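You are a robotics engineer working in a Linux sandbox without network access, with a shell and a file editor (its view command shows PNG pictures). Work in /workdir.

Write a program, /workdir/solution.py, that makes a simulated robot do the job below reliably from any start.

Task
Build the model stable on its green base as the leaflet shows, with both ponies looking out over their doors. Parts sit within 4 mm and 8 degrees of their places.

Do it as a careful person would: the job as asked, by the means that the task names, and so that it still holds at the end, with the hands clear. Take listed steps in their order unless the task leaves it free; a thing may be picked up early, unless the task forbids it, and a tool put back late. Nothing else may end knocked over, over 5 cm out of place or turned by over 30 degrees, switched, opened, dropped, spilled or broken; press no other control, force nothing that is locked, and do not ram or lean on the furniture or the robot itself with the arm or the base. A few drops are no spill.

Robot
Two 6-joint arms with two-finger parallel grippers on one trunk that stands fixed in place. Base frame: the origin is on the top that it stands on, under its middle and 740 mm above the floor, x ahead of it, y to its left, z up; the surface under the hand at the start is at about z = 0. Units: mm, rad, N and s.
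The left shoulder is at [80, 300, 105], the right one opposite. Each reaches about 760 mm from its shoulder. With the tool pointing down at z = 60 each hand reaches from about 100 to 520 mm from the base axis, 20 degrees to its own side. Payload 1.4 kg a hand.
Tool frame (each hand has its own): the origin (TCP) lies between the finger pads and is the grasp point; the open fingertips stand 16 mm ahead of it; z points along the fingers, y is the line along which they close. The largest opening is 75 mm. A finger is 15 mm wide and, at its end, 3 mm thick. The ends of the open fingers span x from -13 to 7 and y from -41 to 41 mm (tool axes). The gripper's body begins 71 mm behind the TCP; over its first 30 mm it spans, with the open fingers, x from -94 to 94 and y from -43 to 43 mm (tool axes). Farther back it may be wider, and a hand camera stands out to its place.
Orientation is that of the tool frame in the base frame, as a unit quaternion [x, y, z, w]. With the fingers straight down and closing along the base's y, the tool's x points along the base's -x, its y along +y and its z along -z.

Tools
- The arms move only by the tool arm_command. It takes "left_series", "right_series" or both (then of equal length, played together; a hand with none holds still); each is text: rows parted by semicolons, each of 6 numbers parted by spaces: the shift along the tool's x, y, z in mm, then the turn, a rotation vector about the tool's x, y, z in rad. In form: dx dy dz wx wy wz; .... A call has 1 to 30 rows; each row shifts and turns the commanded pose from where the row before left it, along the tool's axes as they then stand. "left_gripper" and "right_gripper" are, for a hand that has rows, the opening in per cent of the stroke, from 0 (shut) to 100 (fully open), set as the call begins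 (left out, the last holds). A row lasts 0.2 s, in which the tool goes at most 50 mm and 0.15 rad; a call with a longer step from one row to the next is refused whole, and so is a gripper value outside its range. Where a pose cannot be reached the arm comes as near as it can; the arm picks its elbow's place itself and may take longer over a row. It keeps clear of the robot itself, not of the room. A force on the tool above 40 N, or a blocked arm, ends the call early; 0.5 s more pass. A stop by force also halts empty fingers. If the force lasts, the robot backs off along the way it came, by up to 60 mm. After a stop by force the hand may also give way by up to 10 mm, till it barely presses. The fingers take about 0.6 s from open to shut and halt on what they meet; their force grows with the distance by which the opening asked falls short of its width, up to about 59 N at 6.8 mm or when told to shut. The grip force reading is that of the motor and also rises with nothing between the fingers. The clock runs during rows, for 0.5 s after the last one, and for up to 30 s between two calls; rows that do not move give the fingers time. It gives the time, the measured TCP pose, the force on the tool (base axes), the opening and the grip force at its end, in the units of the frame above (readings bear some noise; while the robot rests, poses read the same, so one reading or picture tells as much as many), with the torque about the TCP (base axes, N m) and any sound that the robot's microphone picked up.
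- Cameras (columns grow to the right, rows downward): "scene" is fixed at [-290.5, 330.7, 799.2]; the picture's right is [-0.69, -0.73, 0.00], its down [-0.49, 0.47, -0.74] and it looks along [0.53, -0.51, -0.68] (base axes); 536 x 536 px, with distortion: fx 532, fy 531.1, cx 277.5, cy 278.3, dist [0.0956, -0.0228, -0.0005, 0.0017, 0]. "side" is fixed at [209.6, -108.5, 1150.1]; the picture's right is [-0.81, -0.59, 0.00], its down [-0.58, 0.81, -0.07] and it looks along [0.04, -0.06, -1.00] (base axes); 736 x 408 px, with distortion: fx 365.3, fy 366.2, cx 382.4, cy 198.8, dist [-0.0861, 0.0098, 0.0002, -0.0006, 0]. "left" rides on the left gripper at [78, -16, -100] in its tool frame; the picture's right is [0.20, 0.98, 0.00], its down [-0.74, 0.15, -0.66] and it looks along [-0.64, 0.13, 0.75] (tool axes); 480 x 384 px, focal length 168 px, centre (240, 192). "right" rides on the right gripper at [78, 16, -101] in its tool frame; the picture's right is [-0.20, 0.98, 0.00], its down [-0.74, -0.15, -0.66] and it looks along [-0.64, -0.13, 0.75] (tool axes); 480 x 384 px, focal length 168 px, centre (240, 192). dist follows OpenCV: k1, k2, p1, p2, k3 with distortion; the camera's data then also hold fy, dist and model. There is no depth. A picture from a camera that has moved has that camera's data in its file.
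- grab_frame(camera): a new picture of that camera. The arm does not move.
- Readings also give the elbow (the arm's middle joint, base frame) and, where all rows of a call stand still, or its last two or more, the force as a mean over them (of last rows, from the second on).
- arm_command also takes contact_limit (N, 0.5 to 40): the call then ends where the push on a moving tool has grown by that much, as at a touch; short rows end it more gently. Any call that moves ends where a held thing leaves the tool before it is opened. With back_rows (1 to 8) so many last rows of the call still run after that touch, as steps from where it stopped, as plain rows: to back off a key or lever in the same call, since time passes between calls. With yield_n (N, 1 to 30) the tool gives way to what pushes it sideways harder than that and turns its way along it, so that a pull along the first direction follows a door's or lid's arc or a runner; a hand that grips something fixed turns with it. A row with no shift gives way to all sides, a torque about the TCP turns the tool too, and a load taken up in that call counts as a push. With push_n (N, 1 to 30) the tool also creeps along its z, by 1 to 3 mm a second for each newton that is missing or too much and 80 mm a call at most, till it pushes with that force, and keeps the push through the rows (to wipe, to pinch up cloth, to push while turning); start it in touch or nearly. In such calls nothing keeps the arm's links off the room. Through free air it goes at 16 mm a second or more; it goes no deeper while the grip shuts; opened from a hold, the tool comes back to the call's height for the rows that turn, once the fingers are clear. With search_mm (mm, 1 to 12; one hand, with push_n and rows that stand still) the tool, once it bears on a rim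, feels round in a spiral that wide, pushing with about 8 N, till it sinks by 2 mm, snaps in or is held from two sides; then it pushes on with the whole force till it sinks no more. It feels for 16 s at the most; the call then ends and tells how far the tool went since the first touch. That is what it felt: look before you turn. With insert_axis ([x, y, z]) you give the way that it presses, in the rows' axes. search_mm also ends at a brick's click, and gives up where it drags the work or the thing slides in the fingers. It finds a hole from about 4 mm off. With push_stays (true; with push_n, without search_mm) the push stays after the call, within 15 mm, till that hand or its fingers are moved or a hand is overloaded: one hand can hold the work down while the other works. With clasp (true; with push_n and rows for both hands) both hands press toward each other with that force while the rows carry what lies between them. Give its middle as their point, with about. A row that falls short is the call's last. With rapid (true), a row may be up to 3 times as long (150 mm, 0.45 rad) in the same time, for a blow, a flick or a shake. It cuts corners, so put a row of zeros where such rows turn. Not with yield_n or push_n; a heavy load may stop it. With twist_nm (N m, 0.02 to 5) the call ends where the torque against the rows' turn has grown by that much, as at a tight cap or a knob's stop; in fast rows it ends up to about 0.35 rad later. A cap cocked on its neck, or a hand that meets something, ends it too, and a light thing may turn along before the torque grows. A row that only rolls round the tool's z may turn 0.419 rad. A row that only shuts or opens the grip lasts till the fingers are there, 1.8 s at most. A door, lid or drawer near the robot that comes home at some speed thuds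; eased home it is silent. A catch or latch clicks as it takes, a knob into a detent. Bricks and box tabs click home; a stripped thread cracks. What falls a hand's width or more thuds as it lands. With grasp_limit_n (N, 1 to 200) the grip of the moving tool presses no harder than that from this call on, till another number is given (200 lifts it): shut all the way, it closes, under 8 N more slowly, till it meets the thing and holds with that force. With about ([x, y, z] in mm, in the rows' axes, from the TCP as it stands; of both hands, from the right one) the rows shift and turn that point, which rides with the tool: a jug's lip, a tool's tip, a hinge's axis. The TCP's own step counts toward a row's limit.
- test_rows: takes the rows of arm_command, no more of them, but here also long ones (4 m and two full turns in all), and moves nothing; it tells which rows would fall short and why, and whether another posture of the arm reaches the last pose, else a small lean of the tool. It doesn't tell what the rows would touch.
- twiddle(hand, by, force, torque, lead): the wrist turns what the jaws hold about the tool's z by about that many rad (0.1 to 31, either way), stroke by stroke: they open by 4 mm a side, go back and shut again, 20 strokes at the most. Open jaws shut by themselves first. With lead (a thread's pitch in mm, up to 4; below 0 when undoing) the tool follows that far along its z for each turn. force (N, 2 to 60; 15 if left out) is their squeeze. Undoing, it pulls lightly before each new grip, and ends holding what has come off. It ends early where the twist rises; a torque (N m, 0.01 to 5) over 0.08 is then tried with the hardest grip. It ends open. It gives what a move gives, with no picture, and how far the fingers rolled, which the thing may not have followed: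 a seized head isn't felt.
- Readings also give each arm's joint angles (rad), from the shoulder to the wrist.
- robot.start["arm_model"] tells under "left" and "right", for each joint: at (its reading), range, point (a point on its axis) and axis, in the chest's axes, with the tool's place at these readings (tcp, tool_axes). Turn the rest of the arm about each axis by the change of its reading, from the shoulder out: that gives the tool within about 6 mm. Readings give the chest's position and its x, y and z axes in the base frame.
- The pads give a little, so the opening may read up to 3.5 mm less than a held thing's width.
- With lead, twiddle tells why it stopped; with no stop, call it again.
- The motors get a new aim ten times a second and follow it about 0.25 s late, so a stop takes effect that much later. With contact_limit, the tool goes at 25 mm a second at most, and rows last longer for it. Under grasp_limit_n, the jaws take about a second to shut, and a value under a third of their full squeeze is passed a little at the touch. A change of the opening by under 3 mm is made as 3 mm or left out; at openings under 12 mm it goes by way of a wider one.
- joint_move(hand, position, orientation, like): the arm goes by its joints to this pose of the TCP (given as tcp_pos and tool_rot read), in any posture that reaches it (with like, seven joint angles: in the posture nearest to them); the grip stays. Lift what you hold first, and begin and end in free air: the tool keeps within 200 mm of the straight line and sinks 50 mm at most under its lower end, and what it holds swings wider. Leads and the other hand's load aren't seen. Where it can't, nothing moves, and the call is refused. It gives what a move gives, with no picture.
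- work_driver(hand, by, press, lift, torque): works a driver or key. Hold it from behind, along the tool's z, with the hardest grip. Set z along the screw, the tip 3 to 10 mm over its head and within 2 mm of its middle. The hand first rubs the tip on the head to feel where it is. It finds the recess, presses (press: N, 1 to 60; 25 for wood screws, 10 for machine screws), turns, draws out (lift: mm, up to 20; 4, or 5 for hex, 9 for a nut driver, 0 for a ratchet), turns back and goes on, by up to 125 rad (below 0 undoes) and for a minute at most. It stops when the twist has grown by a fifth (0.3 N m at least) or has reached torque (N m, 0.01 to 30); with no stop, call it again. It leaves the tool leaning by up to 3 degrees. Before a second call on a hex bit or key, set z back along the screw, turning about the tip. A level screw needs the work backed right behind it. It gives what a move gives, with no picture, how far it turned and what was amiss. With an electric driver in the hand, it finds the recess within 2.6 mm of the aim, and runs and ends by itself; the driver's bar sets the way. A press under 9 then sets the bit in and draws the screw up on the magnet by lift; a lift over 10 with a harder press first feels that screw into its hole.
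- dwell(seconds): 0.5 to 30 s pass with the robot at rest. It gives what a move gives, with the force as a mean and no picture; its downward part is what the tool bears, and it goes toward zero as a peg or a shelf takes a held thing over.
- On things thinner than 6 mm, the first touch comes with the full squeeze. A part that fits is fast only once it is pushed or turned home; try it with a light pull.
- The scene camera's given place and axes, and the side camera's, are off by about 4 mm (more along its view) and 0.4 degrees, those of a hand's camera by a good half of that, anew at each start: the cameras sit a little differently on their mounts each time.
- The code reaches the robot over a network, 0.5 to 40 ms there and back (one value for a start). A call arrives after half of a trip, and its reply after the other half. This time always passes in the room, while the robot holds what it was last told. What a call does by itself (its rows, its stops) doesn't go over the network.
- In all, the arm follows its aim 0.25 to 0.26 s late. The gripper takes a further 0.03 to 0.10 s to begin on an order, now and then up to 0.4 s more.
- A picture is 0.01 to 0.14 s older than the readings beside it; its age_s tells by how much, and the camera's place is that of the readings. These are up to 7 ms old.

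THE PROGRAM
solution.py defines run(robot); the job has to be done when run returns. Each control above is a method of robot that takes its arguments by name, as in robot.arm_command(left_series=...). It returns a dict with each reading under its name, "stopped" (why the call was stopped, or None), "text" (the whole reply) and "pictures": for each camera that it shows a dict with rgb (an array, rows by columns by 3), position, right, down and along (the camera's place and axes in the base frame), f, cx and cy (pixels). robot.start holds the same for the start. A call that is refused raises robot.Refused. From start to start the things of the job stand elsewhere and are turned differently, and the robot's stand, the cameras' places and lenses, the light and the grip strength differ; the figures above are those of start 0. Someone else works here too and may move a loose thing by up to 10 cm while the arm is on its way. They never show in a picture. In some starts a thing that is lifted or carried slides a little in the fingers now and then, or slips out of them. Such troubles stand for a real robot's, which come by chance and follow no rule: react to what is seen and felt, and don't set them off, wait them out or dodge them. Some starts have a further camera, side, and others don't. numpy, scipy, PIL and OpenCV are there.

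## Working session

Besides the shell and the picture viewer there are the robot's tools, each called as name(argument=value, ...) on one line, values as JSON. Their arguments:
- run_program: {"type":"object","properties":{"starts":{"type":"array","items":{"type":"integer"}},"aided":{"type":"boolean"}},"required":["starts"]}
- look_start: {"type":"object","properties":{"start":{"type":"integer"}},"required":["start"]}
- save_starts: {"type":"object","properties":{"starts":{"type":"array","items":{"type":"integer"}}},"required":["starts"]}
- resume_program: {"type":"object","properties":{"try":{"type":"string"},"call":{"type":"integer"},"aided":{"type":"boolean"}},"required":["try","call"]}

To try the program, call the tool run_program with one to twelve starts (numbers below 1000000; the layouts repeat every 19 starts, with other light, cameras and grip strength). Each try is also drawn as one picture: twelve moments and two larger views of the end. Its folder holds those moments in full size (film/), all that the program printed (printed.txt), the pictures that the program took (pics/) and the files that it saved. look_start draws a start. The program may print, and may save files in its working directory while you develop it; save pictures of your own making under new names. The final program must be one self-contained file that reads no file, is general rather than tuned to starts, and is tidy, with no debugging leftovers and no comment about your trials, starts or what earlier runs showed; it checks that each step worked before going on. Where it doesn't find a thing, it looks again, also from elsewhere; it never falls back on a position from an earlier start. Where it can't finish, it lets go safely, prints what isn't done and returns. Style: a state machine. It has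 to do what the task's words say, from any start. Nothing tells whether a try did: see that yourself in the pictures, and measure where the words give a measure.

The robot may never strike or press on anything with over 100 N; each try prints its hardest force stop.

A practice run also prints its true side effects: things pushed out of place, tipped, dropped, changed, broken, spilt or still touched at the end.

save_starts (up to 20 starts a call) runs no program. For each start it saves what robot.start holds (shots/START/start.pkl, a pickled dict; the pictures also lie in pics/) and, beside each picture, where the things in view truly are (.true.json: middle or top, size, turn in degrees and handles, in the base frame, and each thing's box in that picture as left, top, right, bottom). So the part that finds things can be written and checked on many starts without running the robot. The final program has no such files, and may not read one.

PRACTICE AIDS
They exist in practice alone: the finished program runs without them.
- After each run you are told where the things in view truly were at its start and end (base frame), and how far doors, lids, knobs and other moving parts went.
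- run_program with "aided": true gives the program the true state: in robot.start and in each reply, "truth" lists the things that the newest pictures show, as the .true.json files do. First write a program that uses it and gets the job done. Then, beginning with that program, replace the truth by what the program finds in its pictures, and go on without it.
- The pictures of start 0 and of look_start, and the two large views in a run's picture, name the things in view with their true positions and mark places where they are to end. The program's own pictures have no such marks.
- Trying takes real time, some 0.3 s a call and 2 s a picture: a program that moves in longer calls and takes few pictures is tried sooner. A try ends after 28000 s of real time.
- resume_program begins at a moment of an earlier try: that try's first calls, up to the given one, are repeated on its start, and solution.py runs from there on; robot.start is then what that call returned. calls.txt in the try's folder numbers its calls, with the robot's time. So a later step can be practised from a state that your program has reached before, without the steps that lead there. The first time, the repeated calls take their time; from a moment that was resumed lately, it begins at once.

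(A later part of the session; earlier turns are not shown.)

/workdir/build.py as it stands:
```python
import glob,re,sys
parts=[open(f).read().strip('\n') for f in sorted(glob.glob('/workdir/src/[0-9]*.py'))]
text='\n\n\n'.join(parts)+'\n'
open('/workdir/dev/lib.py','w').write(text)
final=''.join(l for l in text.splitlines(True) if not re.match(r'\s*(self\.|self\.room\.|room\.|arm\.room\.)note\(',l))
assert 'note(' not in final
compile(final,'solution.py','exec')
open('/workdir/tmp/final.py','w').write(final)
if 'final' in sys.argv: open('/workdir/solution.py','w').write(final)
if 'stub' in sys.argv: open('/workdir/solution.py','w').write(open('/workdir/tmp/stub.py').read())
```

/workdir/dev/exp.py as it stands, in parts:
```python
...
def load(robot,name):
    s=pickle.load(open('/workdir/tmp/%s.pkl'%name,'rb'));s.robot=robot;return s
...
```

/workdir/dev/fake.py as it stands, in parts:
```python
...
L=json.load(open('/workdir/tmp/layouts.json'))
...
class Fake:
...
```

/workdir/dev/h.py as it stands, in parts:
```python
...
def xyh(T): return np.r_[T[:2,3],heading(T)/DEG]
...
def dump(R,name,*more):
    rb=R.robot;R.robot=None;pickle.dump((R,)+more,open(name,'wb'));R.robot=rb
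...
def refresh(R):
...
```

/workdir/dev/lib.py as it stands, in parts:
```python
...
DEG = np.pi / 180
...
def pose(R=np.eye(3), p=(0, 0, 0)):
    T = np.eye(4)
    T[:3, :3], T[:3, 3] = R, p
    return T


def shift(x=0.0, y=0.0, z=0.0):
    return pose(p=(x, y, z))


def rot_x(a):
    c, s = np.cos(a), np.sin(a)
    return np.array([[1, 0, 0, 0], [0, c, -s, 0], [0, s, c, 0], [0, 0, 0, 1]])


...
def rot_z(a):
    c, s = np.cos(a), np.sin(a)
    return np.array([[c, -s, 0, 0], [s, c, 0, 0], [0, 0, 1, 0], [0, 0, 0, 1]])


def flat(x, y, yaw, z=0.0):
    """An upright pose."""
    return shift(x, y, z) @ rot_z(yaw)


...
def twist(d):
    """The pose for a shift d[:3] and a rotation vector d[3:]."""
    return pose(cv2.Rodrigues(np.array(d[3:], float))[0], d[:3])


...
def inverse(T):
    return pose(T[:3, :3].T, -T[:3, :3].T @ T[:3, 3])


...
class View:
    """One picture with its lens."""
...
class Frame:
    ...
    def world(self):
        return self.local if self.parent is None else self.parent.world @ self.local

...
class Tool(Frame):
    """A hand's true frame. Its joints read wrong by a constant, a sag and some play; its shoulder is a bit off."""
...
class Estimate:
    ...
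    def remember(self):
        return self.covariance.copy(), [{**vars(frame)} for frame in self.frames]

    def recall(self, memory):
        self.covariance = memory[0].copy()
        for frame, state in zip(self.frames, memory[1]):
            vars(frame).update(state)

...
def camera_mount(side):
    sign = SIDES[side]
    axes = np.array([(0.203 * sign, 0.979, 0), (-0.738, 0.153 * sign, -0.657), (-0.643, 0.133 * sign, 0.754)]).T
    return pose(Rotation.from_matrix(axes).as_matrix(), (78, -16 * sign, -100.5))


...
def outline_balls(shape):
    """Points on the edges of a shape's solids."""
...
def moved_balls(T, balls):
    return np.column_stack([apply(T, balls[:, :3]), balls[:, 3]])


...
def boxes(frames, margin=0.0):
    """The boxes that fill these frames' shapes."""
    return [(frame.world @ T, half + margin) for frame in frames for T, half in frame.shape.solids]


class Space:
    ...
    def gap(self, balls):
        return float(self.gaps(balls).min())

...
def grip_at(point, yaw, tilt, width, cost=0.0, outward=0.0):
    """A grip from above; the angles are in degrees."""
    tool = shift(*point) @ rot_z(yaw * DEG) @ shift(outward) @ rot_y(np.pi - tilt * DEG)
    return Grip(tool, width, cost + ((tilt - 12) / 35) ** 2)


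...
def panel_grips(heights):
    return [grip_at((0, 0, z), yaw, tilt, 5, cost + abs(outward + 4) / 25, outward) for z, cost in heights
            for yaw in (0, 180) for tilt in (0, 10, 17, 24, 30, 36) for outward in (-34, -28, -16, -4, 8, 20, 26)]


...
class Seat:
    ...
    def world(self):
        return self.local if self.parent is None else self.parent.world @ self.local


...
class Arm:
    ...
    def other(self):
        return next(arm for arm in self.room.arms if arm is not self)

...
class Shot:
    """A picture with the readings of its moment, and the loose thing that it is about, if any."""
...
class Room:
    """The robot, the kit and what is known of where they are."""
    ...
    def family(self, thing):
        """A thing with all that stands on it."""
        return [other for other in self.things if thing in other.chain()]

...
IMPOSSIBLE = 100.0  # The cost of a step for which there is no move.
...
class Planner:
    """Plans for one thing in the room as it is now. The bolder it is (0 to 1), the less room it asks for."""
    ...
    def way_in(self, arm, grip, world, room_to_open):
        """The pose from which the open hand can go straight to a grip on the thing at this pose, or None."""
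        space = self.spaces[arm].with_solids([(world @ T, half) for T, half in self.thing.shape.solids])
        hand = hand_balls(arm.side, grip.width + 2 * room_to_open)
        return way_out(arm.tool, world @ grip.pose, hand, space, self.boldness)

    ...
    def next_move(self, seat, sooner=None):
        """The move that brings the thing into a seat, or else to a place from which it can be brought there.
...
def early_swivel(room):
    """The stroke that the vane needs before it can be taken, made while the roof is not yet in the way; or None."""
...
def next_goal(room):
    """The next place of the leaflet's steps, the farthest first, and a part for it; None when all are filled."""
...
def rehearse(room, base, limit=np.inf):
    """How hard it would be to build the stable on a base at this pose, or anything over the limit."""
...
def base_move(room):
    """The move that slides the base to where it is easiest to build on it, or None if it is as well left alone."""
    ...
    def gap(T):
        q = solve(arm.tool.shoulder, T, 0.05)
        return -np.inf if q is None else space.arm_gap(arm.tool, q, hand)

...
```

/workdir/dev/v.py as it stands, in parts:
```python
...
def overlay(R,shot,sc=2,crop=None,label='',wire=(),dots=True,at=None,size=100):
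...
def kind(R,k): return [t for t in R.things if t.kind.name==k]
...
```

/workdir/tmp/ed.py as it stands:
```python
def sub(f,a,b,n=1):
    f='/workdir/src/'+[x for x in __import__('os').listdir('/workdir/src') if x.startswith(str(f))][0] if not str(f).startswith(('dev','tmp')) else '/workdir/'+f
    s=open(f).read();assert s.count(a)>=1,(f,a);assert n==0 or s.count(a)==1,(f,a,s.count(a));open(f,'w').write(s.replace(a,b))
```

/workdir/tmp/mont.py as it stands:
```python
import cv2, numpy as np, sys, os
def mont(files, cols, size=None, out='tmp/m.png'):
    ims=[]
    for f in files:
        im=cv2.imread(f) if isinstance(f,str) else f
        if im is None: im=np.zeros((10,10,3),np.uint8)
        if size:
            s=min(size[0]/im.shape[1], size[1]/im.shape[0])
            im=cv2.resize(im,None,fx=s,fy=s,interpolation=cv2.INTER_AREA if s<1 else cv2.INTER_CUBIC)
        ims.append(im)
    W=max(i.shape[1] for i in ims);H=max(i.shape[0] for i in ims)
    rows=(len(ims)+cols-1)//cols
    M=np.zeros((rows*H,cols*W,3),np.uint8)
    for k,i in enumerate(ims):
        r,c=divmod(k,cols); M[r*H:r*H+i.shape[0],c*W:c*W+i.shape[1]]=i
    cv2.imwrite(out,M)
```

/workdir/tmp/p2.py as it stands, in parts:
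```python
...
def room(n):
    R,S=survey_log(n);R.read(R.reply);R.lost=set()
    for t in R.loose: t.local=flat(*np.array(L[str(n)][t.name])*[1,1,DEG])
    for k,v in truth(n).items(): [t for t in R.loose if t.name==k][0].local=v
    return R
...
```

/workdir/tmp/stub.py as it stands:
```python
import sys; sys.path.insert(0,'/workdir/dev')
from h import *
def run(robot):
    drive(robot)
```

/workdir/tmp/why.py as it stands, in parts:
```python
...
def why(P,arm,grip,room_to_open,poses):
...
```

View /workdir/runs/039_start307/film.png

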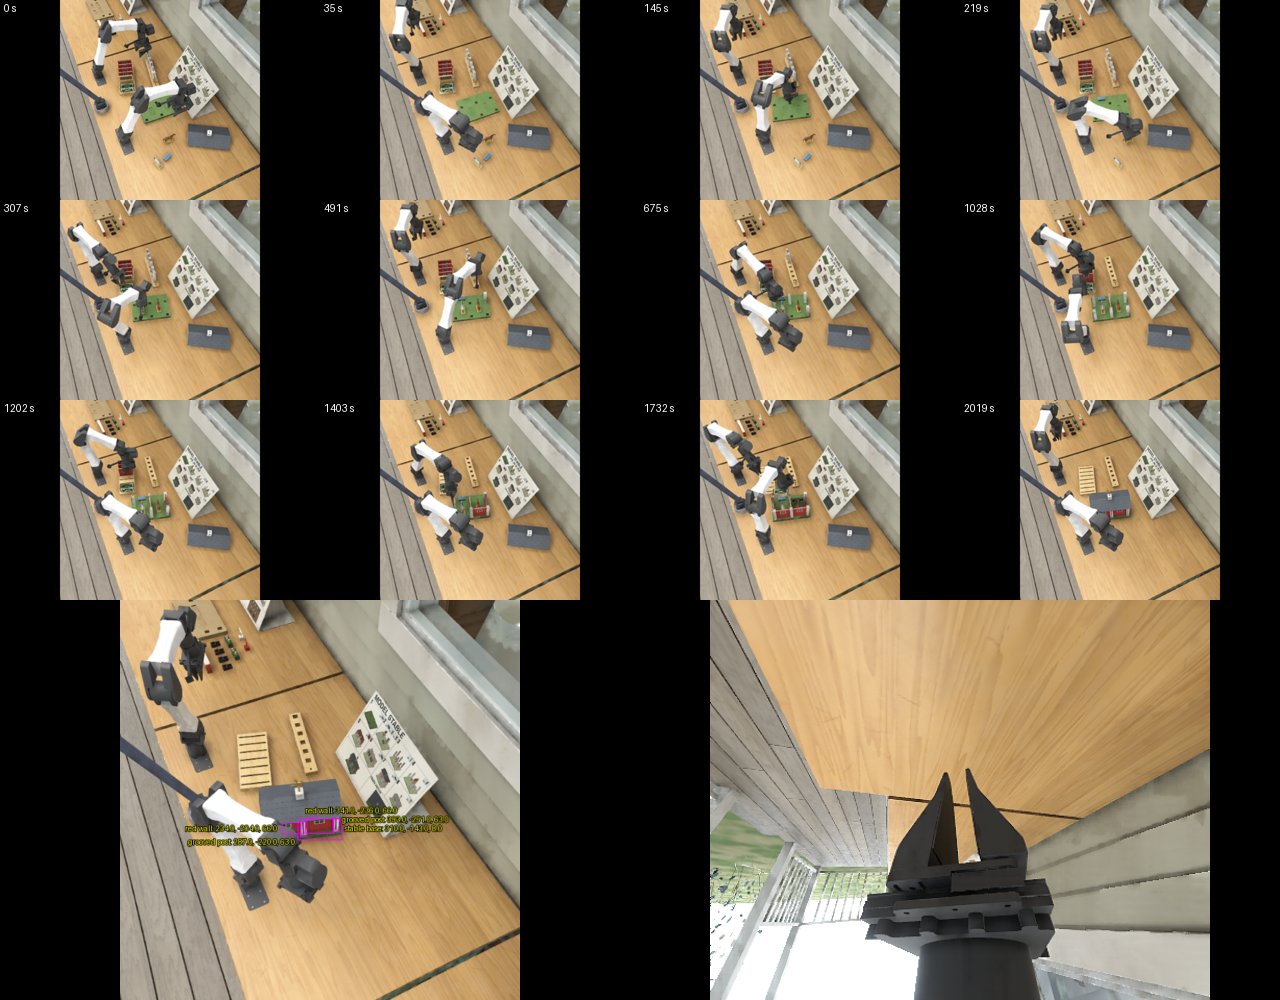

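```bash
cd /workdir && cat > tmp/pics.py <<'E'
import sys,cv2,glob,os,numpy as np
from mont import mont
d=sys.argv[1];a,b=map(int,sys.argv[2].split('-'));sc=float(sys.argv[3]) if len(sys.argv)>3 else .7;step=int(sys.argv[4]) if len(sys.argv)>4 else 1
ims=[]
for p in sorted(glob.glob('/workdir/runs/%s/pics/*.png'%d),key=lambda f:int(os.path.basename(f).split('_')[0])):
    n=os.path.basename(p)[:-4]
    if a<=int(n.split('_')[0])<=b:
        im=cv2.resize(cv2.imread(p)[:230,120:360],None,fx=sc,fy=sc,interpolation=cv2.INTER_AREA);cv2.putText(im,n[:n.index('_')+2],(3,15),0,.5,(255,0,0),2);ims.append(im)
mont(ims[::step],int(1450/(240*sc)))
E
./r tmp/pics.py 039_start307 638-798 0.6 1
```

```text
(no output)
```

View /workdir/tmp/m.png

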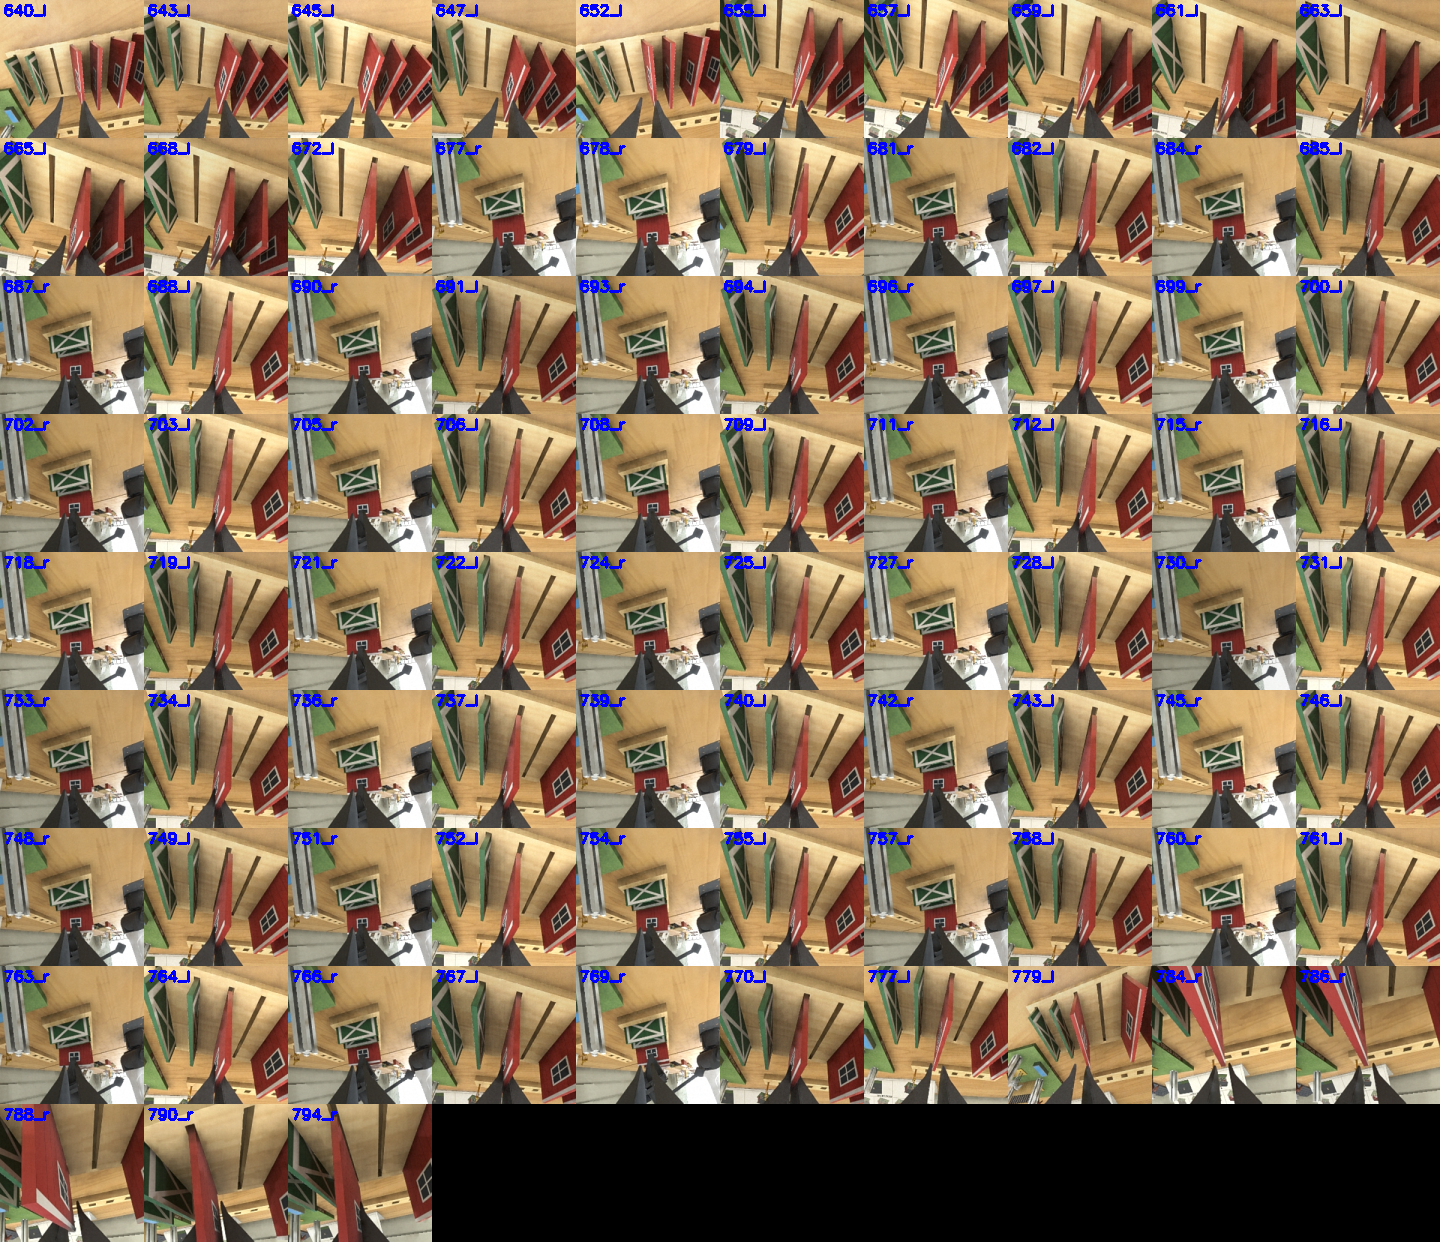

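```bash
cd /workdir && cat > tmp/moved.py <<'E'
# how often is there no plan for a thing that has been moved by up to 10 cm?
import sys
from h import *
from fake import Fake,L
Room.note=lambda *a:0
def room_of(n,seed):
    R=Room(Fake(n));R.estimate.random=np.random.default_rng(seed);rng=R.estimate.random
    for t in R.loose: t.local=flat(*np.array(L[str(n)][t.name])*[1,1,DEG]);R.lost.discard(t);R.unseen.discard(t)
    for a in R.arms: a.tool.errors=rng.normal(size=21)*Tool.SPREAD
    return R
def cases(n,name,count):
    for seed in range(count):
        R=room_of(n,seed+100*n);rng=np.random.default_rng(seed+100*n);t=next(t for t in R.things if t.name==name)
        balls,space=outline_balls(t.shape),R.space(None,t,table=False);home=t.world
        for _ in range(100):
            a=rng.uniform(0,7);T=shift(*rng.uniform(50,100)*np.array([np.cos(a),np.sin(a)]))@home@rot_z(rng.normal()*.1)
            if space.gap(moved_balls(T,balls))>12 and T[0,3]>0: break
        else: continue
        t.local=T;yield seed,R,t,next(s for st in R.steps for s in st if s.kind is t.kind)
def plan(R,t,seat):
    for b in (0,.35,.7):
        m=Planner(R,t,b).next_move(seat)
        if m: return b,m
    return None,None
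if __name__=='__main__':
  name=sys.argv[1];tot=bad=bold=0;fails=[]
  for n in map(int,L):
    out=[]
    for seed,R,t,seat in cases(n,name,int(sys.argv[2])):
        b,m=plan(R,t,seat);tot+=1;bold+=bool(b)
        if not m: bad+=1;out.append('%d:%s'%(seed,xyh(t.world).round().astype(int).tolist()));fails.append((n,seed))
    if out: print(n,np.round(L[str(n)][name]).astype(int).tolist(),' '.join(out),flush=True)
  print(name,'cases',tot,'bold',bold,'no plan',bad);pickle.dump(fails,open('/workdir/tmp/fails_%s.pkl'%name.split()[0],'wb'))
E
(time ./r tmp/moved.py trough 16) > tmp/o1.txt 2>&1 & (time ./r tmp/moved.py "grey pony" 8) > tmp/o2.txt 2>&1; wait; cat tmp/o1.txt tmp/o2.txt
```

```text
2 [154, -222, 141] 0:[139, -304, 138] 11:[140, -287, 131] 13:[141, -306, 139]
9 [302, -732, 161] 1:[335, -823, 158]
17 [46, -115, 21] 11:[8, -75, 12] 15:[16, -167, 24]
trough cases 288 bold 1 no plan 6

real	1m36.959s
user	1m36.215s
sys	0m0.333s
10 [348, -662, 38] 1:[327, -709, 32] 4:[405, -662, 40] 5:[326, -752, 35]
16 [164, -349, 90] 0:[143, -281, 92] 3:[129, -285, 89]
grey pony cases 144 bold 0 no plan 5

real	1m57.974s
user	1m56.668s
sys	0m0.254s
```

```bash
cd /workdir && ./r - <<'E'
from ed import sub
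sub(60,'''    def space(self, arm, *without, alone=False, table=True):
        """What an arm has to keep clear of; if alone, with the other arm parked."""''','''    def space(self, arm, *without, parked=None, table=True):
        """What an arm has to keep clear of: the other arm as it stands, or else parked, give or take so many mm."""''')
sub(60,"boxes(arm.other.parked_limbs, 35) if alone else boxes(arm.other.limbs, 10)","boxes(arm.other.parked_limbs, parked) if parked else boxes(arm.other.limbs, 10)")
sub(70,"room.space(arm, *room.family(thing), alone=True) for arm","room.space(arm, *room.family(thing), parked=35 - 25 * boldness) for arm")
E
grep -n "alone" src/*.py dev/fake.py | grep -v '"""'; python build.py; cat > tmp/t.py <<'E'
from moved import *
from why import why
import collections
def show(R,t,P,point,ws):
  for arm in R.arms:
    ok=[];c=collections.Counter()
    for yaw,w in ws:
        for tilt in range(-60,71,10):
          for roll in (0,-20,20):
            g=grip_at(point,yaw,tilt,w);g.pose=g.pose@rot_x(roll*DEG)
            r=why(P,arm,g,t.kind.room,[t.world,shift(z=8)@t.world])
            if r=='OK' and P.way_in(arm,g,t.world,t.kind.room) is None: r='noway'
            if r=='OK': ok.append((yaw,tilt,roll))
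            elif not roll: c[r.split()[0]]+=1
    print('  ',arm.side,ok[:12],dict(c.most_common(5)))
R,job,name=pickle.load(open('/workdir/runs/041_start302/ck41_146.6.pkl','rb'));refresh(R)
t=R.trough;t.local=flat(77,-173,13*DEG);b,m=plan(R,t,job.goal);print('302',b,m and (m.arm.side,m.cost,m.seat is job.goal))
for name,f,point,ws in (('trough','trough',(0,0,24.5),((0,22),(180,22),(90,50),(270,50))),('grey pony','grey',(-4,0,47),((0,16),(180,16)))):
  for n,s in pickle.load(open('/workdir/tmp/fails_%s.pkl'%f,'rb')):
    for seed,R,t,seat in cases(n,name,s+1):
        if seed==s:
            b,m=plan(R,t,seat);print(name,n,s,xyh(t.world),b)
            if not m: show(R,t,Planner(R,t,.7),point,ws)
E
./r tmp/t.py
```

```text
302 0.7 ('left', np.float64(4.5294338000263075), True)
trough 2 0 [ 138.9 -303.7  137.7] None
   left [] {'far': 40, 'j6': 9, 'fing': 6, 'body30': 1}
   right [(180, -30, 20), (180, -20, 20), (180, -10, 20)] {'fing': 27, 'j6': 21, 'body43': 8}
trough 2 11 [ 140.2 -286.7  130.6] None
   left [(270, -40, 0)] {'far': 41, 'j6': 7, 'fing': 4, 'body30': 2, 'j3': 1}
   right [(180, -30, 0), (180, -30, 20), (180, -20, 20)] {'fing': 26, 'j6': 20, 'body43': 9}
trough 2 13 [ 140.9 -306.2  139.1] None
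   left [] {'far': 42, 'j6': 8, 'fing': 5, 'body30': 1}
   right [(180, -30, 20), (180, -20, 20), (180, -10, 20)] {'fing': 26, 'j6': 21, 'body43': 9}
trough 9 1 [ 334.9 -823.   158.1] None
   left [] {'far': 56}
   right [(180, 20, 20), (180, 30, 20), (180, 40, 0), (180, 40, 20), (180, 50, 0), (90, 40, 0), (90, 40, -20), (90, 50, 0)] {'far': 38, 'j6': 10, 'body30': 4}
trough 17 11 [  7.9 -75.1  12.3] None
   left [] {'fing': 26, 'j6': 16, 'far': 7, 'j4': 4, 'body36': 2}
   right [(0, 30, -20), (0, 40, -20), (0, 50, -20), (180, -30, 20), (180, -20, 20), (180, -10, 20), (180, 0, 20), (180, 10, 20)] {'fing': 29, 'j6': 20, 'j4': 3, 'body43': 2, 'j3': 2}
trough 17 15 [  15.6 -166.7   24.2] None
   left [(0, -40, 0), (0, -30, 0), (0, -20, 20), (180, 50, 0)] {'far': 24, 'j6': 9, 'body42': 7, 'fing': 2, 'body35': 2}
   right [] {'body43': 20, 'j6': 20, 'fing': 7, 'j1': 5, 'j3': 3}
grey pony 10 1 [ 327.3 -708.8   31.9] None
   left [] {'far': 28}
   right [(0, -50, 20), (0, -40, 20), (0, -30, 20), (0, -20, 20), (0, -10, 20), (0, 0, 20), (0, 10, 20), (0, 20, 20), (0, 30, 20), (0, 40, 20), (0, 50, 20), (180, -50, -20)] {'far': 18, 'j4': 8, 'j3': 2}
grey pony 10 4 [ 404.7 -662.1   39.7] None
   left [] {'far': 28}
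   right [(0, -40, 20), (0, -30, 20), (0, -20, 20), (0, -10, 20), (0, 0, 20), (0, 10, 20), (0, 20, 20), (0, 30, 20), (0, 40, 20), (0, 50, 20), (180, -50, -20), (180, -40, -20)] {'far': 24, 'j4': 3, 'j3': 1}
grey pony 10 5 [ 326.1 -751.5   34.6] None
   left [] {'far': 28}
   right [(0, -50, 20), (0, -40, 20), (0, -30, 20), (0, -20, 20), (0, -10, 20), (0, 0, 20), (0, 10, 20), (0, 20, 20), (0, 30, 20), (0, 40, 20), (0, 50, 20), (180, -50, -20)] {'far': 28}
grey pony 16 0 [ 143.4 -280.9   91.7] None
   left [(180, 50, 20), (180, 60, 20)] {'far': 19, 'j6': 5, 'fing': 4}
   right [] {'body43': 16, 'j6': 10, 'fing': 2}
grey pony 16 3 [ 129.3 -285.3   88.7] None
   left [] {'far': 18, 'j6': 6, 'fing': 4}
   right [] {'fing': 19, 'j6': 9}
```

```bash
cd /workdir && ./r - <<'E'
from ed import sub
sub(45,'''            for yaw, width in ((0, 22), (90, 50)) for tilt in (-20, -10, 0, 10, 20, 30)]''','''            for yaw, width, steep in ((0, 22, (-40, -30, 40, 50)), (90, 50, ()))
            for tilt in (-20, -10, 0, 10, 20, 30, *steep)]''')
E
python build.py; cp dev/lib.py tmp/lib_mb.py; cat > tmp/movedbase.py <<'E'
from moved import *
def bold(room):
    memory,out=room.estimate.remember(),[]
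    for _ in range(40):
        goal=next_goal(room)
        if not goal: break
        seat,thing=goal;move=thing is room.roof and early_swivel(room);b=0
        if not move: b,move=plan(room,thing,seat)
        if not move: out.append(thing.name+'!!')
        elif b: out.append('%s:%.2f'%(thing.name,b))
        thing,seat=(move.thing,move.seat) if move else (thing,seat)
        thing.seat,thing.parent,thing.local=seat,seat.parent,seat.local
    room.estimate.recall(memory);return out
for n in map(int,L):
  for seed in range(int(sys.argv[1]),int(sys.argv[2])):
    t0=time.time();R=room_of(n,seed+50*n);rng=np.random.default_rng(seed+50*n);t=R.base
    balls,space=outline_balls(t.shape),R.space(None,t,table=False);home=t.world
    for _ in range(300):
        a=rng.uniform(0,7);T=shift(*rng.uniform(40,100)*np.array([np.cos(a),np.sin(a)]))@home@rot_z(rng.normal()*.05)
        if space.gap(moved_balls(T,balls))>8: break
    else: continue
    t.local=T
    for k in range(4):
        mv=base_move(R)
        if mv: t.local=mv.seat.world@flat(*rng.normal(size=3)*(2,2,1*DEG))
        total=rehearse(R,t.world)
        if not mv or total<IMPOSSIBLE: break
    print(n,seed,xyh(home),xyh(T),'->',xyh(t.world),k,'%.0f'%total,bold(R) if total>=IMPOSSIBLE else '','%.0fs'%(time.time()-t0),flush=True)
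E
nohup ./r tmp/movedbase.py 0 3 > tmp/mb.txt 2>&1 &
cd /workdir; grep -n "def match_outline" -B2 -A50 src/*.py | cut -d- -f3- | cut -c1-140; grep -n "606\|60[0-9] \|61[0-2] " runs/036_start234/log.txt | grep -v refit | sed -n 1,30p | cut -c1-150
```

```text
src/30_vision.py:149:def match_outline(view, shape, seen, others, root, random):
    """Seeks a shape near a pose in the camera's frame, even where it has moved far in the picture. The columns of root
    are its likely twists in its own frame. Tells the best twist, and how much more of the outline shows after it
    than if the shape had stayed, give or take a pixel sideways."""
    tones = tone(view.rgb)

    def shown(seen, edges, own, twists, blur):
        """How well each edge point shows, with the right paints on its sides, after each of these twists."""
        moved = own @ Rotation.from_rotvec(twists[:, 3:]).as_matrix().transpose(0, 2, 1) + twists[:, None, :3]
        pixels = view.project(apply(seen, moved))
        sides = np.array([cv2.remap(tones, (pixels + step * edges.normals).astype(np.float32), None, cv2.INTER_LINEAR,
                                    borderMode=cv2.BORDER_REPLICATE) for step in (-blur, blur)])
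        paints = edges.paints.T[:, None]
        miss = np.sum(((sides - TONES[paints]) * (0.7, 0.7, 0.4)) ** 2, -1) * (paints < ROUGH)
        return np.tanh(norm(sides[1] - sides[0], axis=2) / (0.4 * blur)) / np.prod(1 + miss, 0)

    def climb(seen, best, widths):
        T = seen @ twist(root @ best)
        edges = Render(view, [(shape, T)] + others).edges([0], 1.5, any_background=True)
        if len(edges.item) < 20:
            return best, 0.0
        own, best = apply(inverse(T), edges.points), best[None]
        weights = (0.3 + norm(edges.slopes() @ adjoint(T) @ root, axis=1)) ** 0.7
        for width in widths:
            steps = width * random.normal(size=(400, root.shape[1])) * random.random((400, 1))
            tries = np.vstack([best, best[random.integers(len(best), size=400)] + steps])
            scores = shown(seen, edges, own, tries @ root.T, 0.8 + 0.6 * width) @ weights / weights.sum()
            scores -= 0.002 * np.sum(tries ** 2, 1)
            best = tries[np.argsort(-scores)[:10]]
        return best[0], scores.max()

    best = start = np.zeros(root.shape[1])
    for widths in ((2.5, 1.5, 0.8, 0.4, 0.2), (0.8, 0.4, 0.2, 0.1), (0.1, 0.05)):
        best, score = climb(seen, best, widths)
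    stayed = max(climb(rot_y(aside / view.focal) @ seen, start, (0.1, 0.05))[1] for aside in (-0.9, 0, 0.9))
    return root @ best, score - stayed


# ---------------------------------------------------------------- what is known of the room

class Frame:
    """A frame whose pose in its parent's is estimated, with a shape if it is a thing."""
    size = 6

    def __init__(self, name, parent, local, shape=None):
        self.name, self.parent, self.local, self.shape = name, parent, local, shape
        self.slot = None

    @property
    def world(self):
        return self.local if self.parent is None else self.parent.world @ self.local
276:424 watched [20.2 -0.2 55.1 0.1 -156.2 -0.3] 23 9 606 512
280:427 watched [19.9 -0.1 54.9 -0.0 -156.6 -0.2] 24 13 606 514
283:430 watched [19.9 -0.1 55.0 -0.1 -156.6 -0.2] 28 18 602 511
286:433 watched [20.0 -0.1 55.0 -0.1 -156.5 -0.2] 31 23 603 511
289:436 watched [20.1 -0.1 55.0 -0.1 -156.5 -0.2] 28 20 600 511
427:603 watch [248.3 -191.8 230.0 77.4 112.5 -34.4] 332.83
429:605 watched [40.3 0.4 40.6 0.3 -143.5 0.0] 31 8 733 598
430:606 TRACK wall 0.07 [14.9 0.1 -5.5 0.1 -16.0 0.0]
432:606 hold [33.9 1.4 53.2 0.8 -158.5 1.1] 160 82 531 400
434:608 watched [33.0 1.3 68.5 0.8 -161.3 1.4] 33 33 736 573
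435:609 TRACK wall 0.18 [-3.9 -0.1 -5.3 -0.0 2.4 -0.0]
436:609 hover [-10.2 -4.5 -4.4 -4.7] [-1.9 2.0 0.1] top -0.9
438:611 watched [37.3 -0.0 71.1 0.4 -159.7 0.0] 34 33 737 597
439:612 hover [0.8 -1.5 5.1 -1.6] [-0.3 5.2 0.1] top 14.2
499:678 hold [18.4 -0.2 52.9 0.1 -156.2 -0.2] 121 98 605 448
527:709 inspect wall 118 107 612 530
651:861 take door [0.1 0.2 0.1 -0.1 -0.2 0.1] 133 97 608 564
```

```bash
cd /workdir && cat > tmp/holds.py <<'E'
# collects the first look after each carry from harness runs
from v import *
import re
out=[]
for d in sorted(glob.glob('/workdir/runs/03[67]_*')):
    if not os.path.exists(d+'/log.txt'): continue
    first=False
    for l in open(d+'/log.txt'):
        w=l.split()
        if w[1]=='signs': first=True
        if w[1]=='hold' and first: out.append((d,int(w[0])));first=False
        if w[1:3]==['in','hand']: out.append((d,-int(w[0])))
pickle.dump(out,open('/workdir/tmp/holds.pkl','wb'));print(len(out))
E
./r tmp/holds.py; cat > tmp/t.py <<'E'
from v import *
import json
Room.note=lambda *a:0
R,s=load('/workdir/runs/036_start234',606,fit=False)
door=kind(R,'door')[0];arm=R.arms[1];arm.camera.local=camera_mount('right')
ims=[]
for f,T in (('039_start308/pics/825_right',grip_at((0,0,42),0,24,5,outward=26)),('039_start308/pics/825_right',grip_at((0,0,42),0,30,5,outward=26)),('039_start308/pics/825_right',grip_at((0,0,42),0,36,5,outward=26)),('039_start308/pics/825_right',grip_at((0,0,49),0,36,5,outward=20))):
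    j=json.load(open('/workdir/runs/'+f+'.json'));rgb=cv2.imread('/workdir/runs/'+f+'.png')[...,::-1]
    shot=Shot(arm,View(dict(j,rgb=rgb)),s.reply);door.parent=arm.tool;door.local=inverse(T.pose)
    ims.append(overlay(R,shot,3,(180,0,110,220),wire=[door],dots=False))
mont(ims,4)
j=json.load(open('/workdir/runs/039_start308/pics/825_right.json'));A=np.array([j['right'],j['down'],j['along']]).T@camera_mount('right')[:3,:3].T;print(np.degrees(np.arccos(-A[2,2])))
E
./r tmp/t.py; cat tmp/mb.txt
```

```text
426
34.62364952050679
```

View /workdir/tmp/m.png

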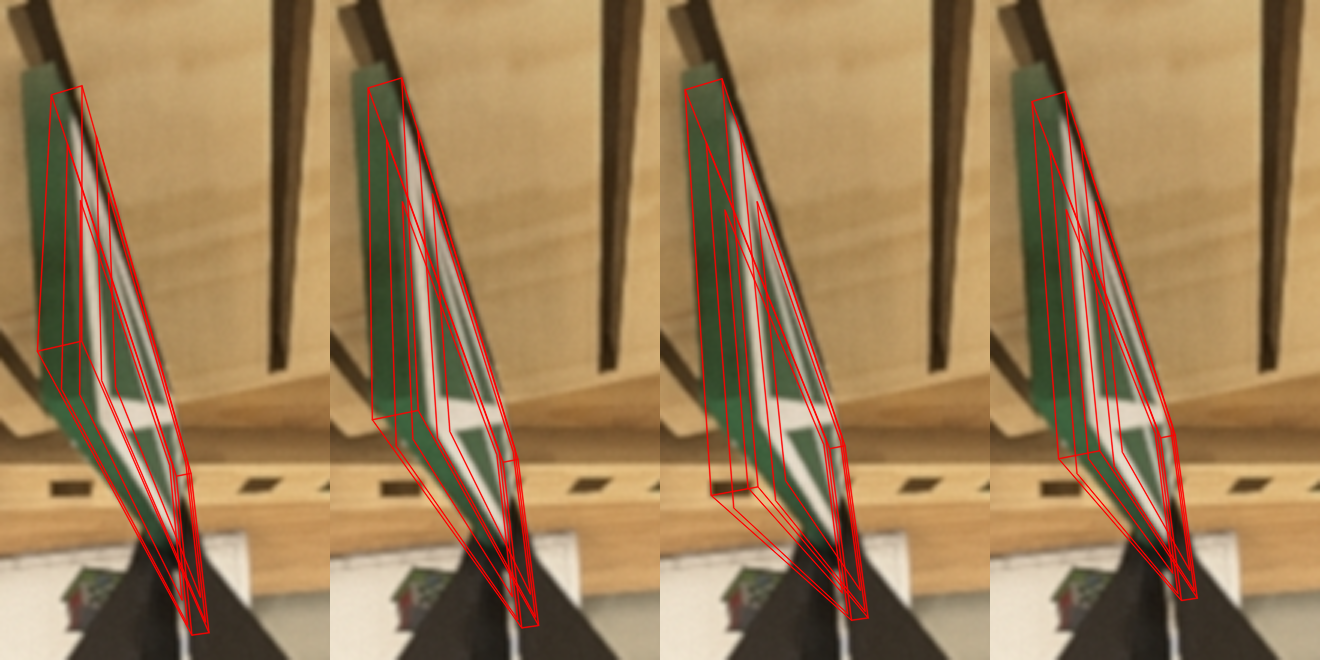

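```bash
cd /workdir && sed -i "s/grip_at((0,0,42),0,24,5,outward=26)/grip_at((0,0,56),0,36,5,outward=26)/; s/grip_at((0,0,42),0,30,5,outward=26)/grip_at((0,0,56),0,36,5,outward=20)/; s/grip_at((0,0,42),0,36,5,outward=26)/grip_at((0,0,49),0,36,5,outward=26)/" tmp/t.py; ./r - <<'E'
from v import *
import re,collections
c=collections.defaultdict(list)
for f in sorted(glob.glob('/workdir/runs/03[67]_*/log.txt')):
    for l in open(f):
        m=re.match(r'\d+ ===== (door|wall|divider|post) \[.*?\] (\w+) (\w+) \[(.*?)\] ([\d.]+)',l)
        if m:
            d=np.array(m[4].split(),float)*[1,1,1,DEG,DEG,DEG];G=inverse(twist(d));p=G[:3,3]
            out=p@G[:3,0]*0+(-np.sign(G[0,0])*p[0]) if m[1]!='post' else 0
            c[m[1]].append((int(round(p[2])),int(round(out)),int(round(np.degrees(np.arccos(-G[2,2]))))))
print(c['door'])
for k in c: print(k,sorted(collections.Counter(z for z,*_ in c[k]).items()))
E
./r tmp/t.py; cat tmp/mb.txt
```

```text
[(49, -28, 17), (56, 20, 36), (49, -28, 10), (56, 20, 36), (49, -28, 10), (56, 20, 36), (49, -28, 10), (56, 20, 36), (49, -28, 10), (56, 20, 36), (49, -28, 10), (56, 20, 36), (49, -28, 10), (56, 20, 36), (49, -28, 17), (49, 20, 30), (49, -28, 10), (56, 20, 36), (49, -28, 17), (42, -28, 17), (49, -28, 10), (56, 20, 36)]
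post [(76, 68), (88, 2), (100, 1)]
divider [(57, 11)]
wall [(57, 44), (70, 6), (84, 2)]
door [(42, 1), (49, 12), (56, 9)]
34.62364952050679
```

View /workdir/tmp/m.png

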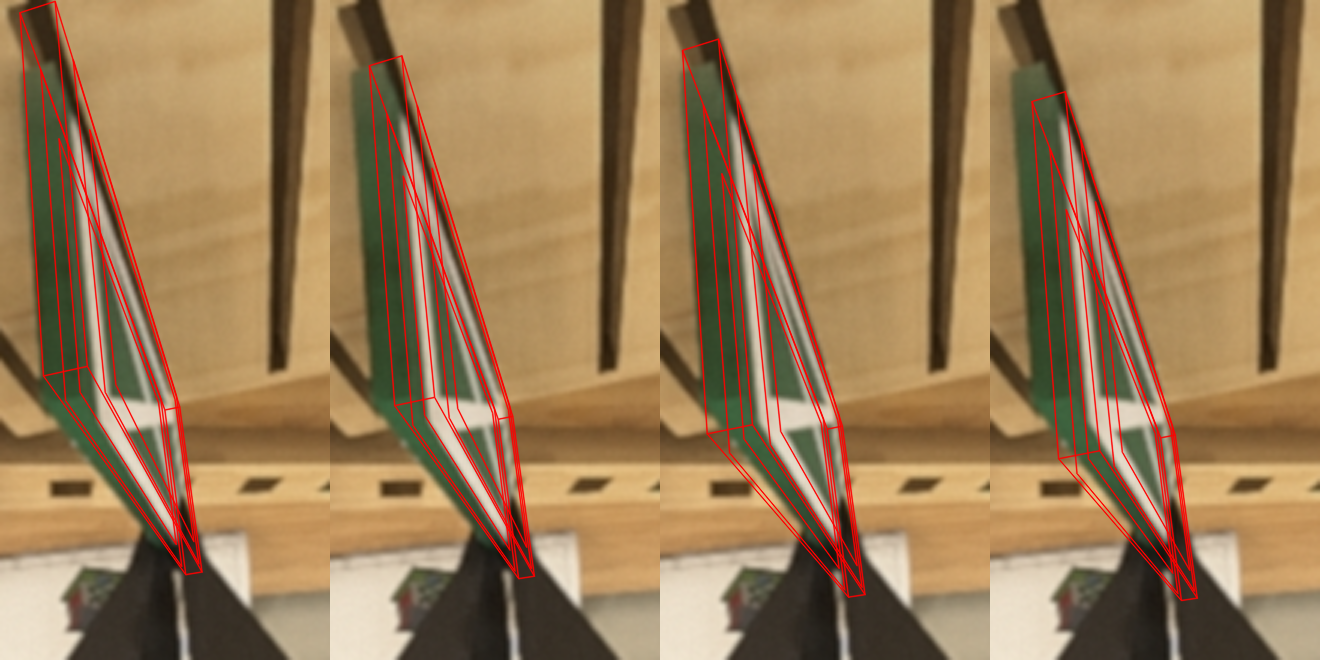

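```bash
cd /workdir && grep -h "TROUBLE" runs/03[567]_*/log.txt | cut -d' ' -f3- | sort | uniq -c | sort -rn; grep -h "left door" runs/03[67]_*/log.txt | cut -c1-80 | awk '{printf "%s ", $6}'; echo; ./r - <<'E'
from ed import sub
sub(45,"panel_grips([(42, 0), (49, 0.3), (56, 1)])","panel_grips([(42, 0), (49, 2)])")
sub(45,"room=6, drop=16,","room=6, drop=30,")
E
python build.py; cat tmp/allfake.sh; cat tmp/mb.txt
```

```text
      5 there is no place for the vane
      3 the vane does not go in
      2 the trough is not where it was
      2 the roof does not go in
      2 the post does not go in
      2 the base is not where it was
      2 not found: roof
      1 the right hand cannot reach that
      1 the fingers do not get to the vane
      1 the door does not go in
0.1 0.1 0.1 0.2 0.3 0.2 -0.2 0.0 0.1 0.1 0.2 0.0 -0.0 0.0 0.1 0.1 0.2 0.2 -0.0 -0.0 0.2 0.3 
cd /workdir
(./r dev/fake.py 0,2,18,1,3,4,5,6,7 > tmp/fa.txt & ./r dev/fake.py 9,11,8,10,12,13,14,16,17 > tmp/fb.txt; wait); cat tmp/fa.txt tmp/fb.txt | grep -v "is built" | grep -v " 0 \[\]" | cut -c1-200
for n in 0 1 2 3 4 5 6 7 8 9 10 11 12 13 14 16 17 18; do echo $n $(grep "=====" tmp/fake$n.txt | awk '{if ($0~/False/ || $NF>5 || $3=="vane") printf "%s%s:%.0f ", substr($3,1,2), ($0~/False/?"*":""), $NF}'); done
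```

```bash
cd /workdir; ps aux | grep python | grep -v grep | cut -c1-150; cat tmp/mb.txt; timeout 560 ./r dev/fake.py 4,0,3,7 2>&1 | cut -c1-200; for n in 4 0 3 7; do grep "===== door" tmp/fake$n.txt | cut -c1-120; done; cat tmp/mb.txt
```

```text
The stable is built.
4 placed 18 calls 449 pics 345 rows 3843 retries 0 59s 0 [] 
The stable is built.
0 placed 18 calls 472 pics 350 rows 4037 retries 0 48s 0 [] 
The stable is built.
3 placed 18 calls 549 pics 401 rows 4572 retries 0 80s 0 [] 
The stable is built.
7 placed 18 calls 462 pics 362 rows 3965 retries 0 44s 0 [] 
353 ===== door [55.0 -30.0] right True [-14.5 0.0 48.4 -0.0 -163.0 -0.0] 4.49
378 ===== door [-55.0 -30.0] right True [40.9 0.0 22.2 -0.0 -144.0 -0.0] 4.00
367 ===== door [55.0 -30.0] right True [-20.3 0.0 46.2 -0.0 -170.0 -0.0] 4.28
392 ===== door [-55.0 -30.0] right True [40.9 0.0 22.2 -0.0 -144.0 -0.0] 3.69
438 ===== door [-55.0 -30.0] right True [40.9 0.0 22.2 -0.0 -144.0 -0.0] 4.33
464 ===== door [55.0 -30.0] right True [40.9 0.0 22.2 -0.0 -144.0 -0.0] 4.10
366 ===== door [55.0 -30.0] right True [-20.3 0.0 46.2 -0.0 -170.0 -0.0] 4.32
395 ===== door [-55.0 -30.0] right True [-20.3 0.0 46.2 -0.0 -170.0 -0.0] 3.89
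0 0 [ 254.3 -213.6    1.9] [ 295.2 -248.7   -0. ] -> [ 302.4 -232.4  -21.2] 1 160 ['grey pony:0.70'] 229s
0 1 [ 254.3 -213.6    1.9] [ 286.9 -255.    -1.5] -> [ 308.2 -227.4  -26. ] 0 64  31s
0 2 [ 254.3 -213.6    1.9] [ 261.  -259.6   -2.4] -> [ 298.7 -230.2  -18.9] 0 64  25s
```

```bash
cd /workdir && python build.py stub && cp -r src tmp/src_042 && cat solution.py
```

```text
import sys; sys.path.insert(0,'/workdir/dev')
from h import *
def run(robot):
    drive(robot)
```

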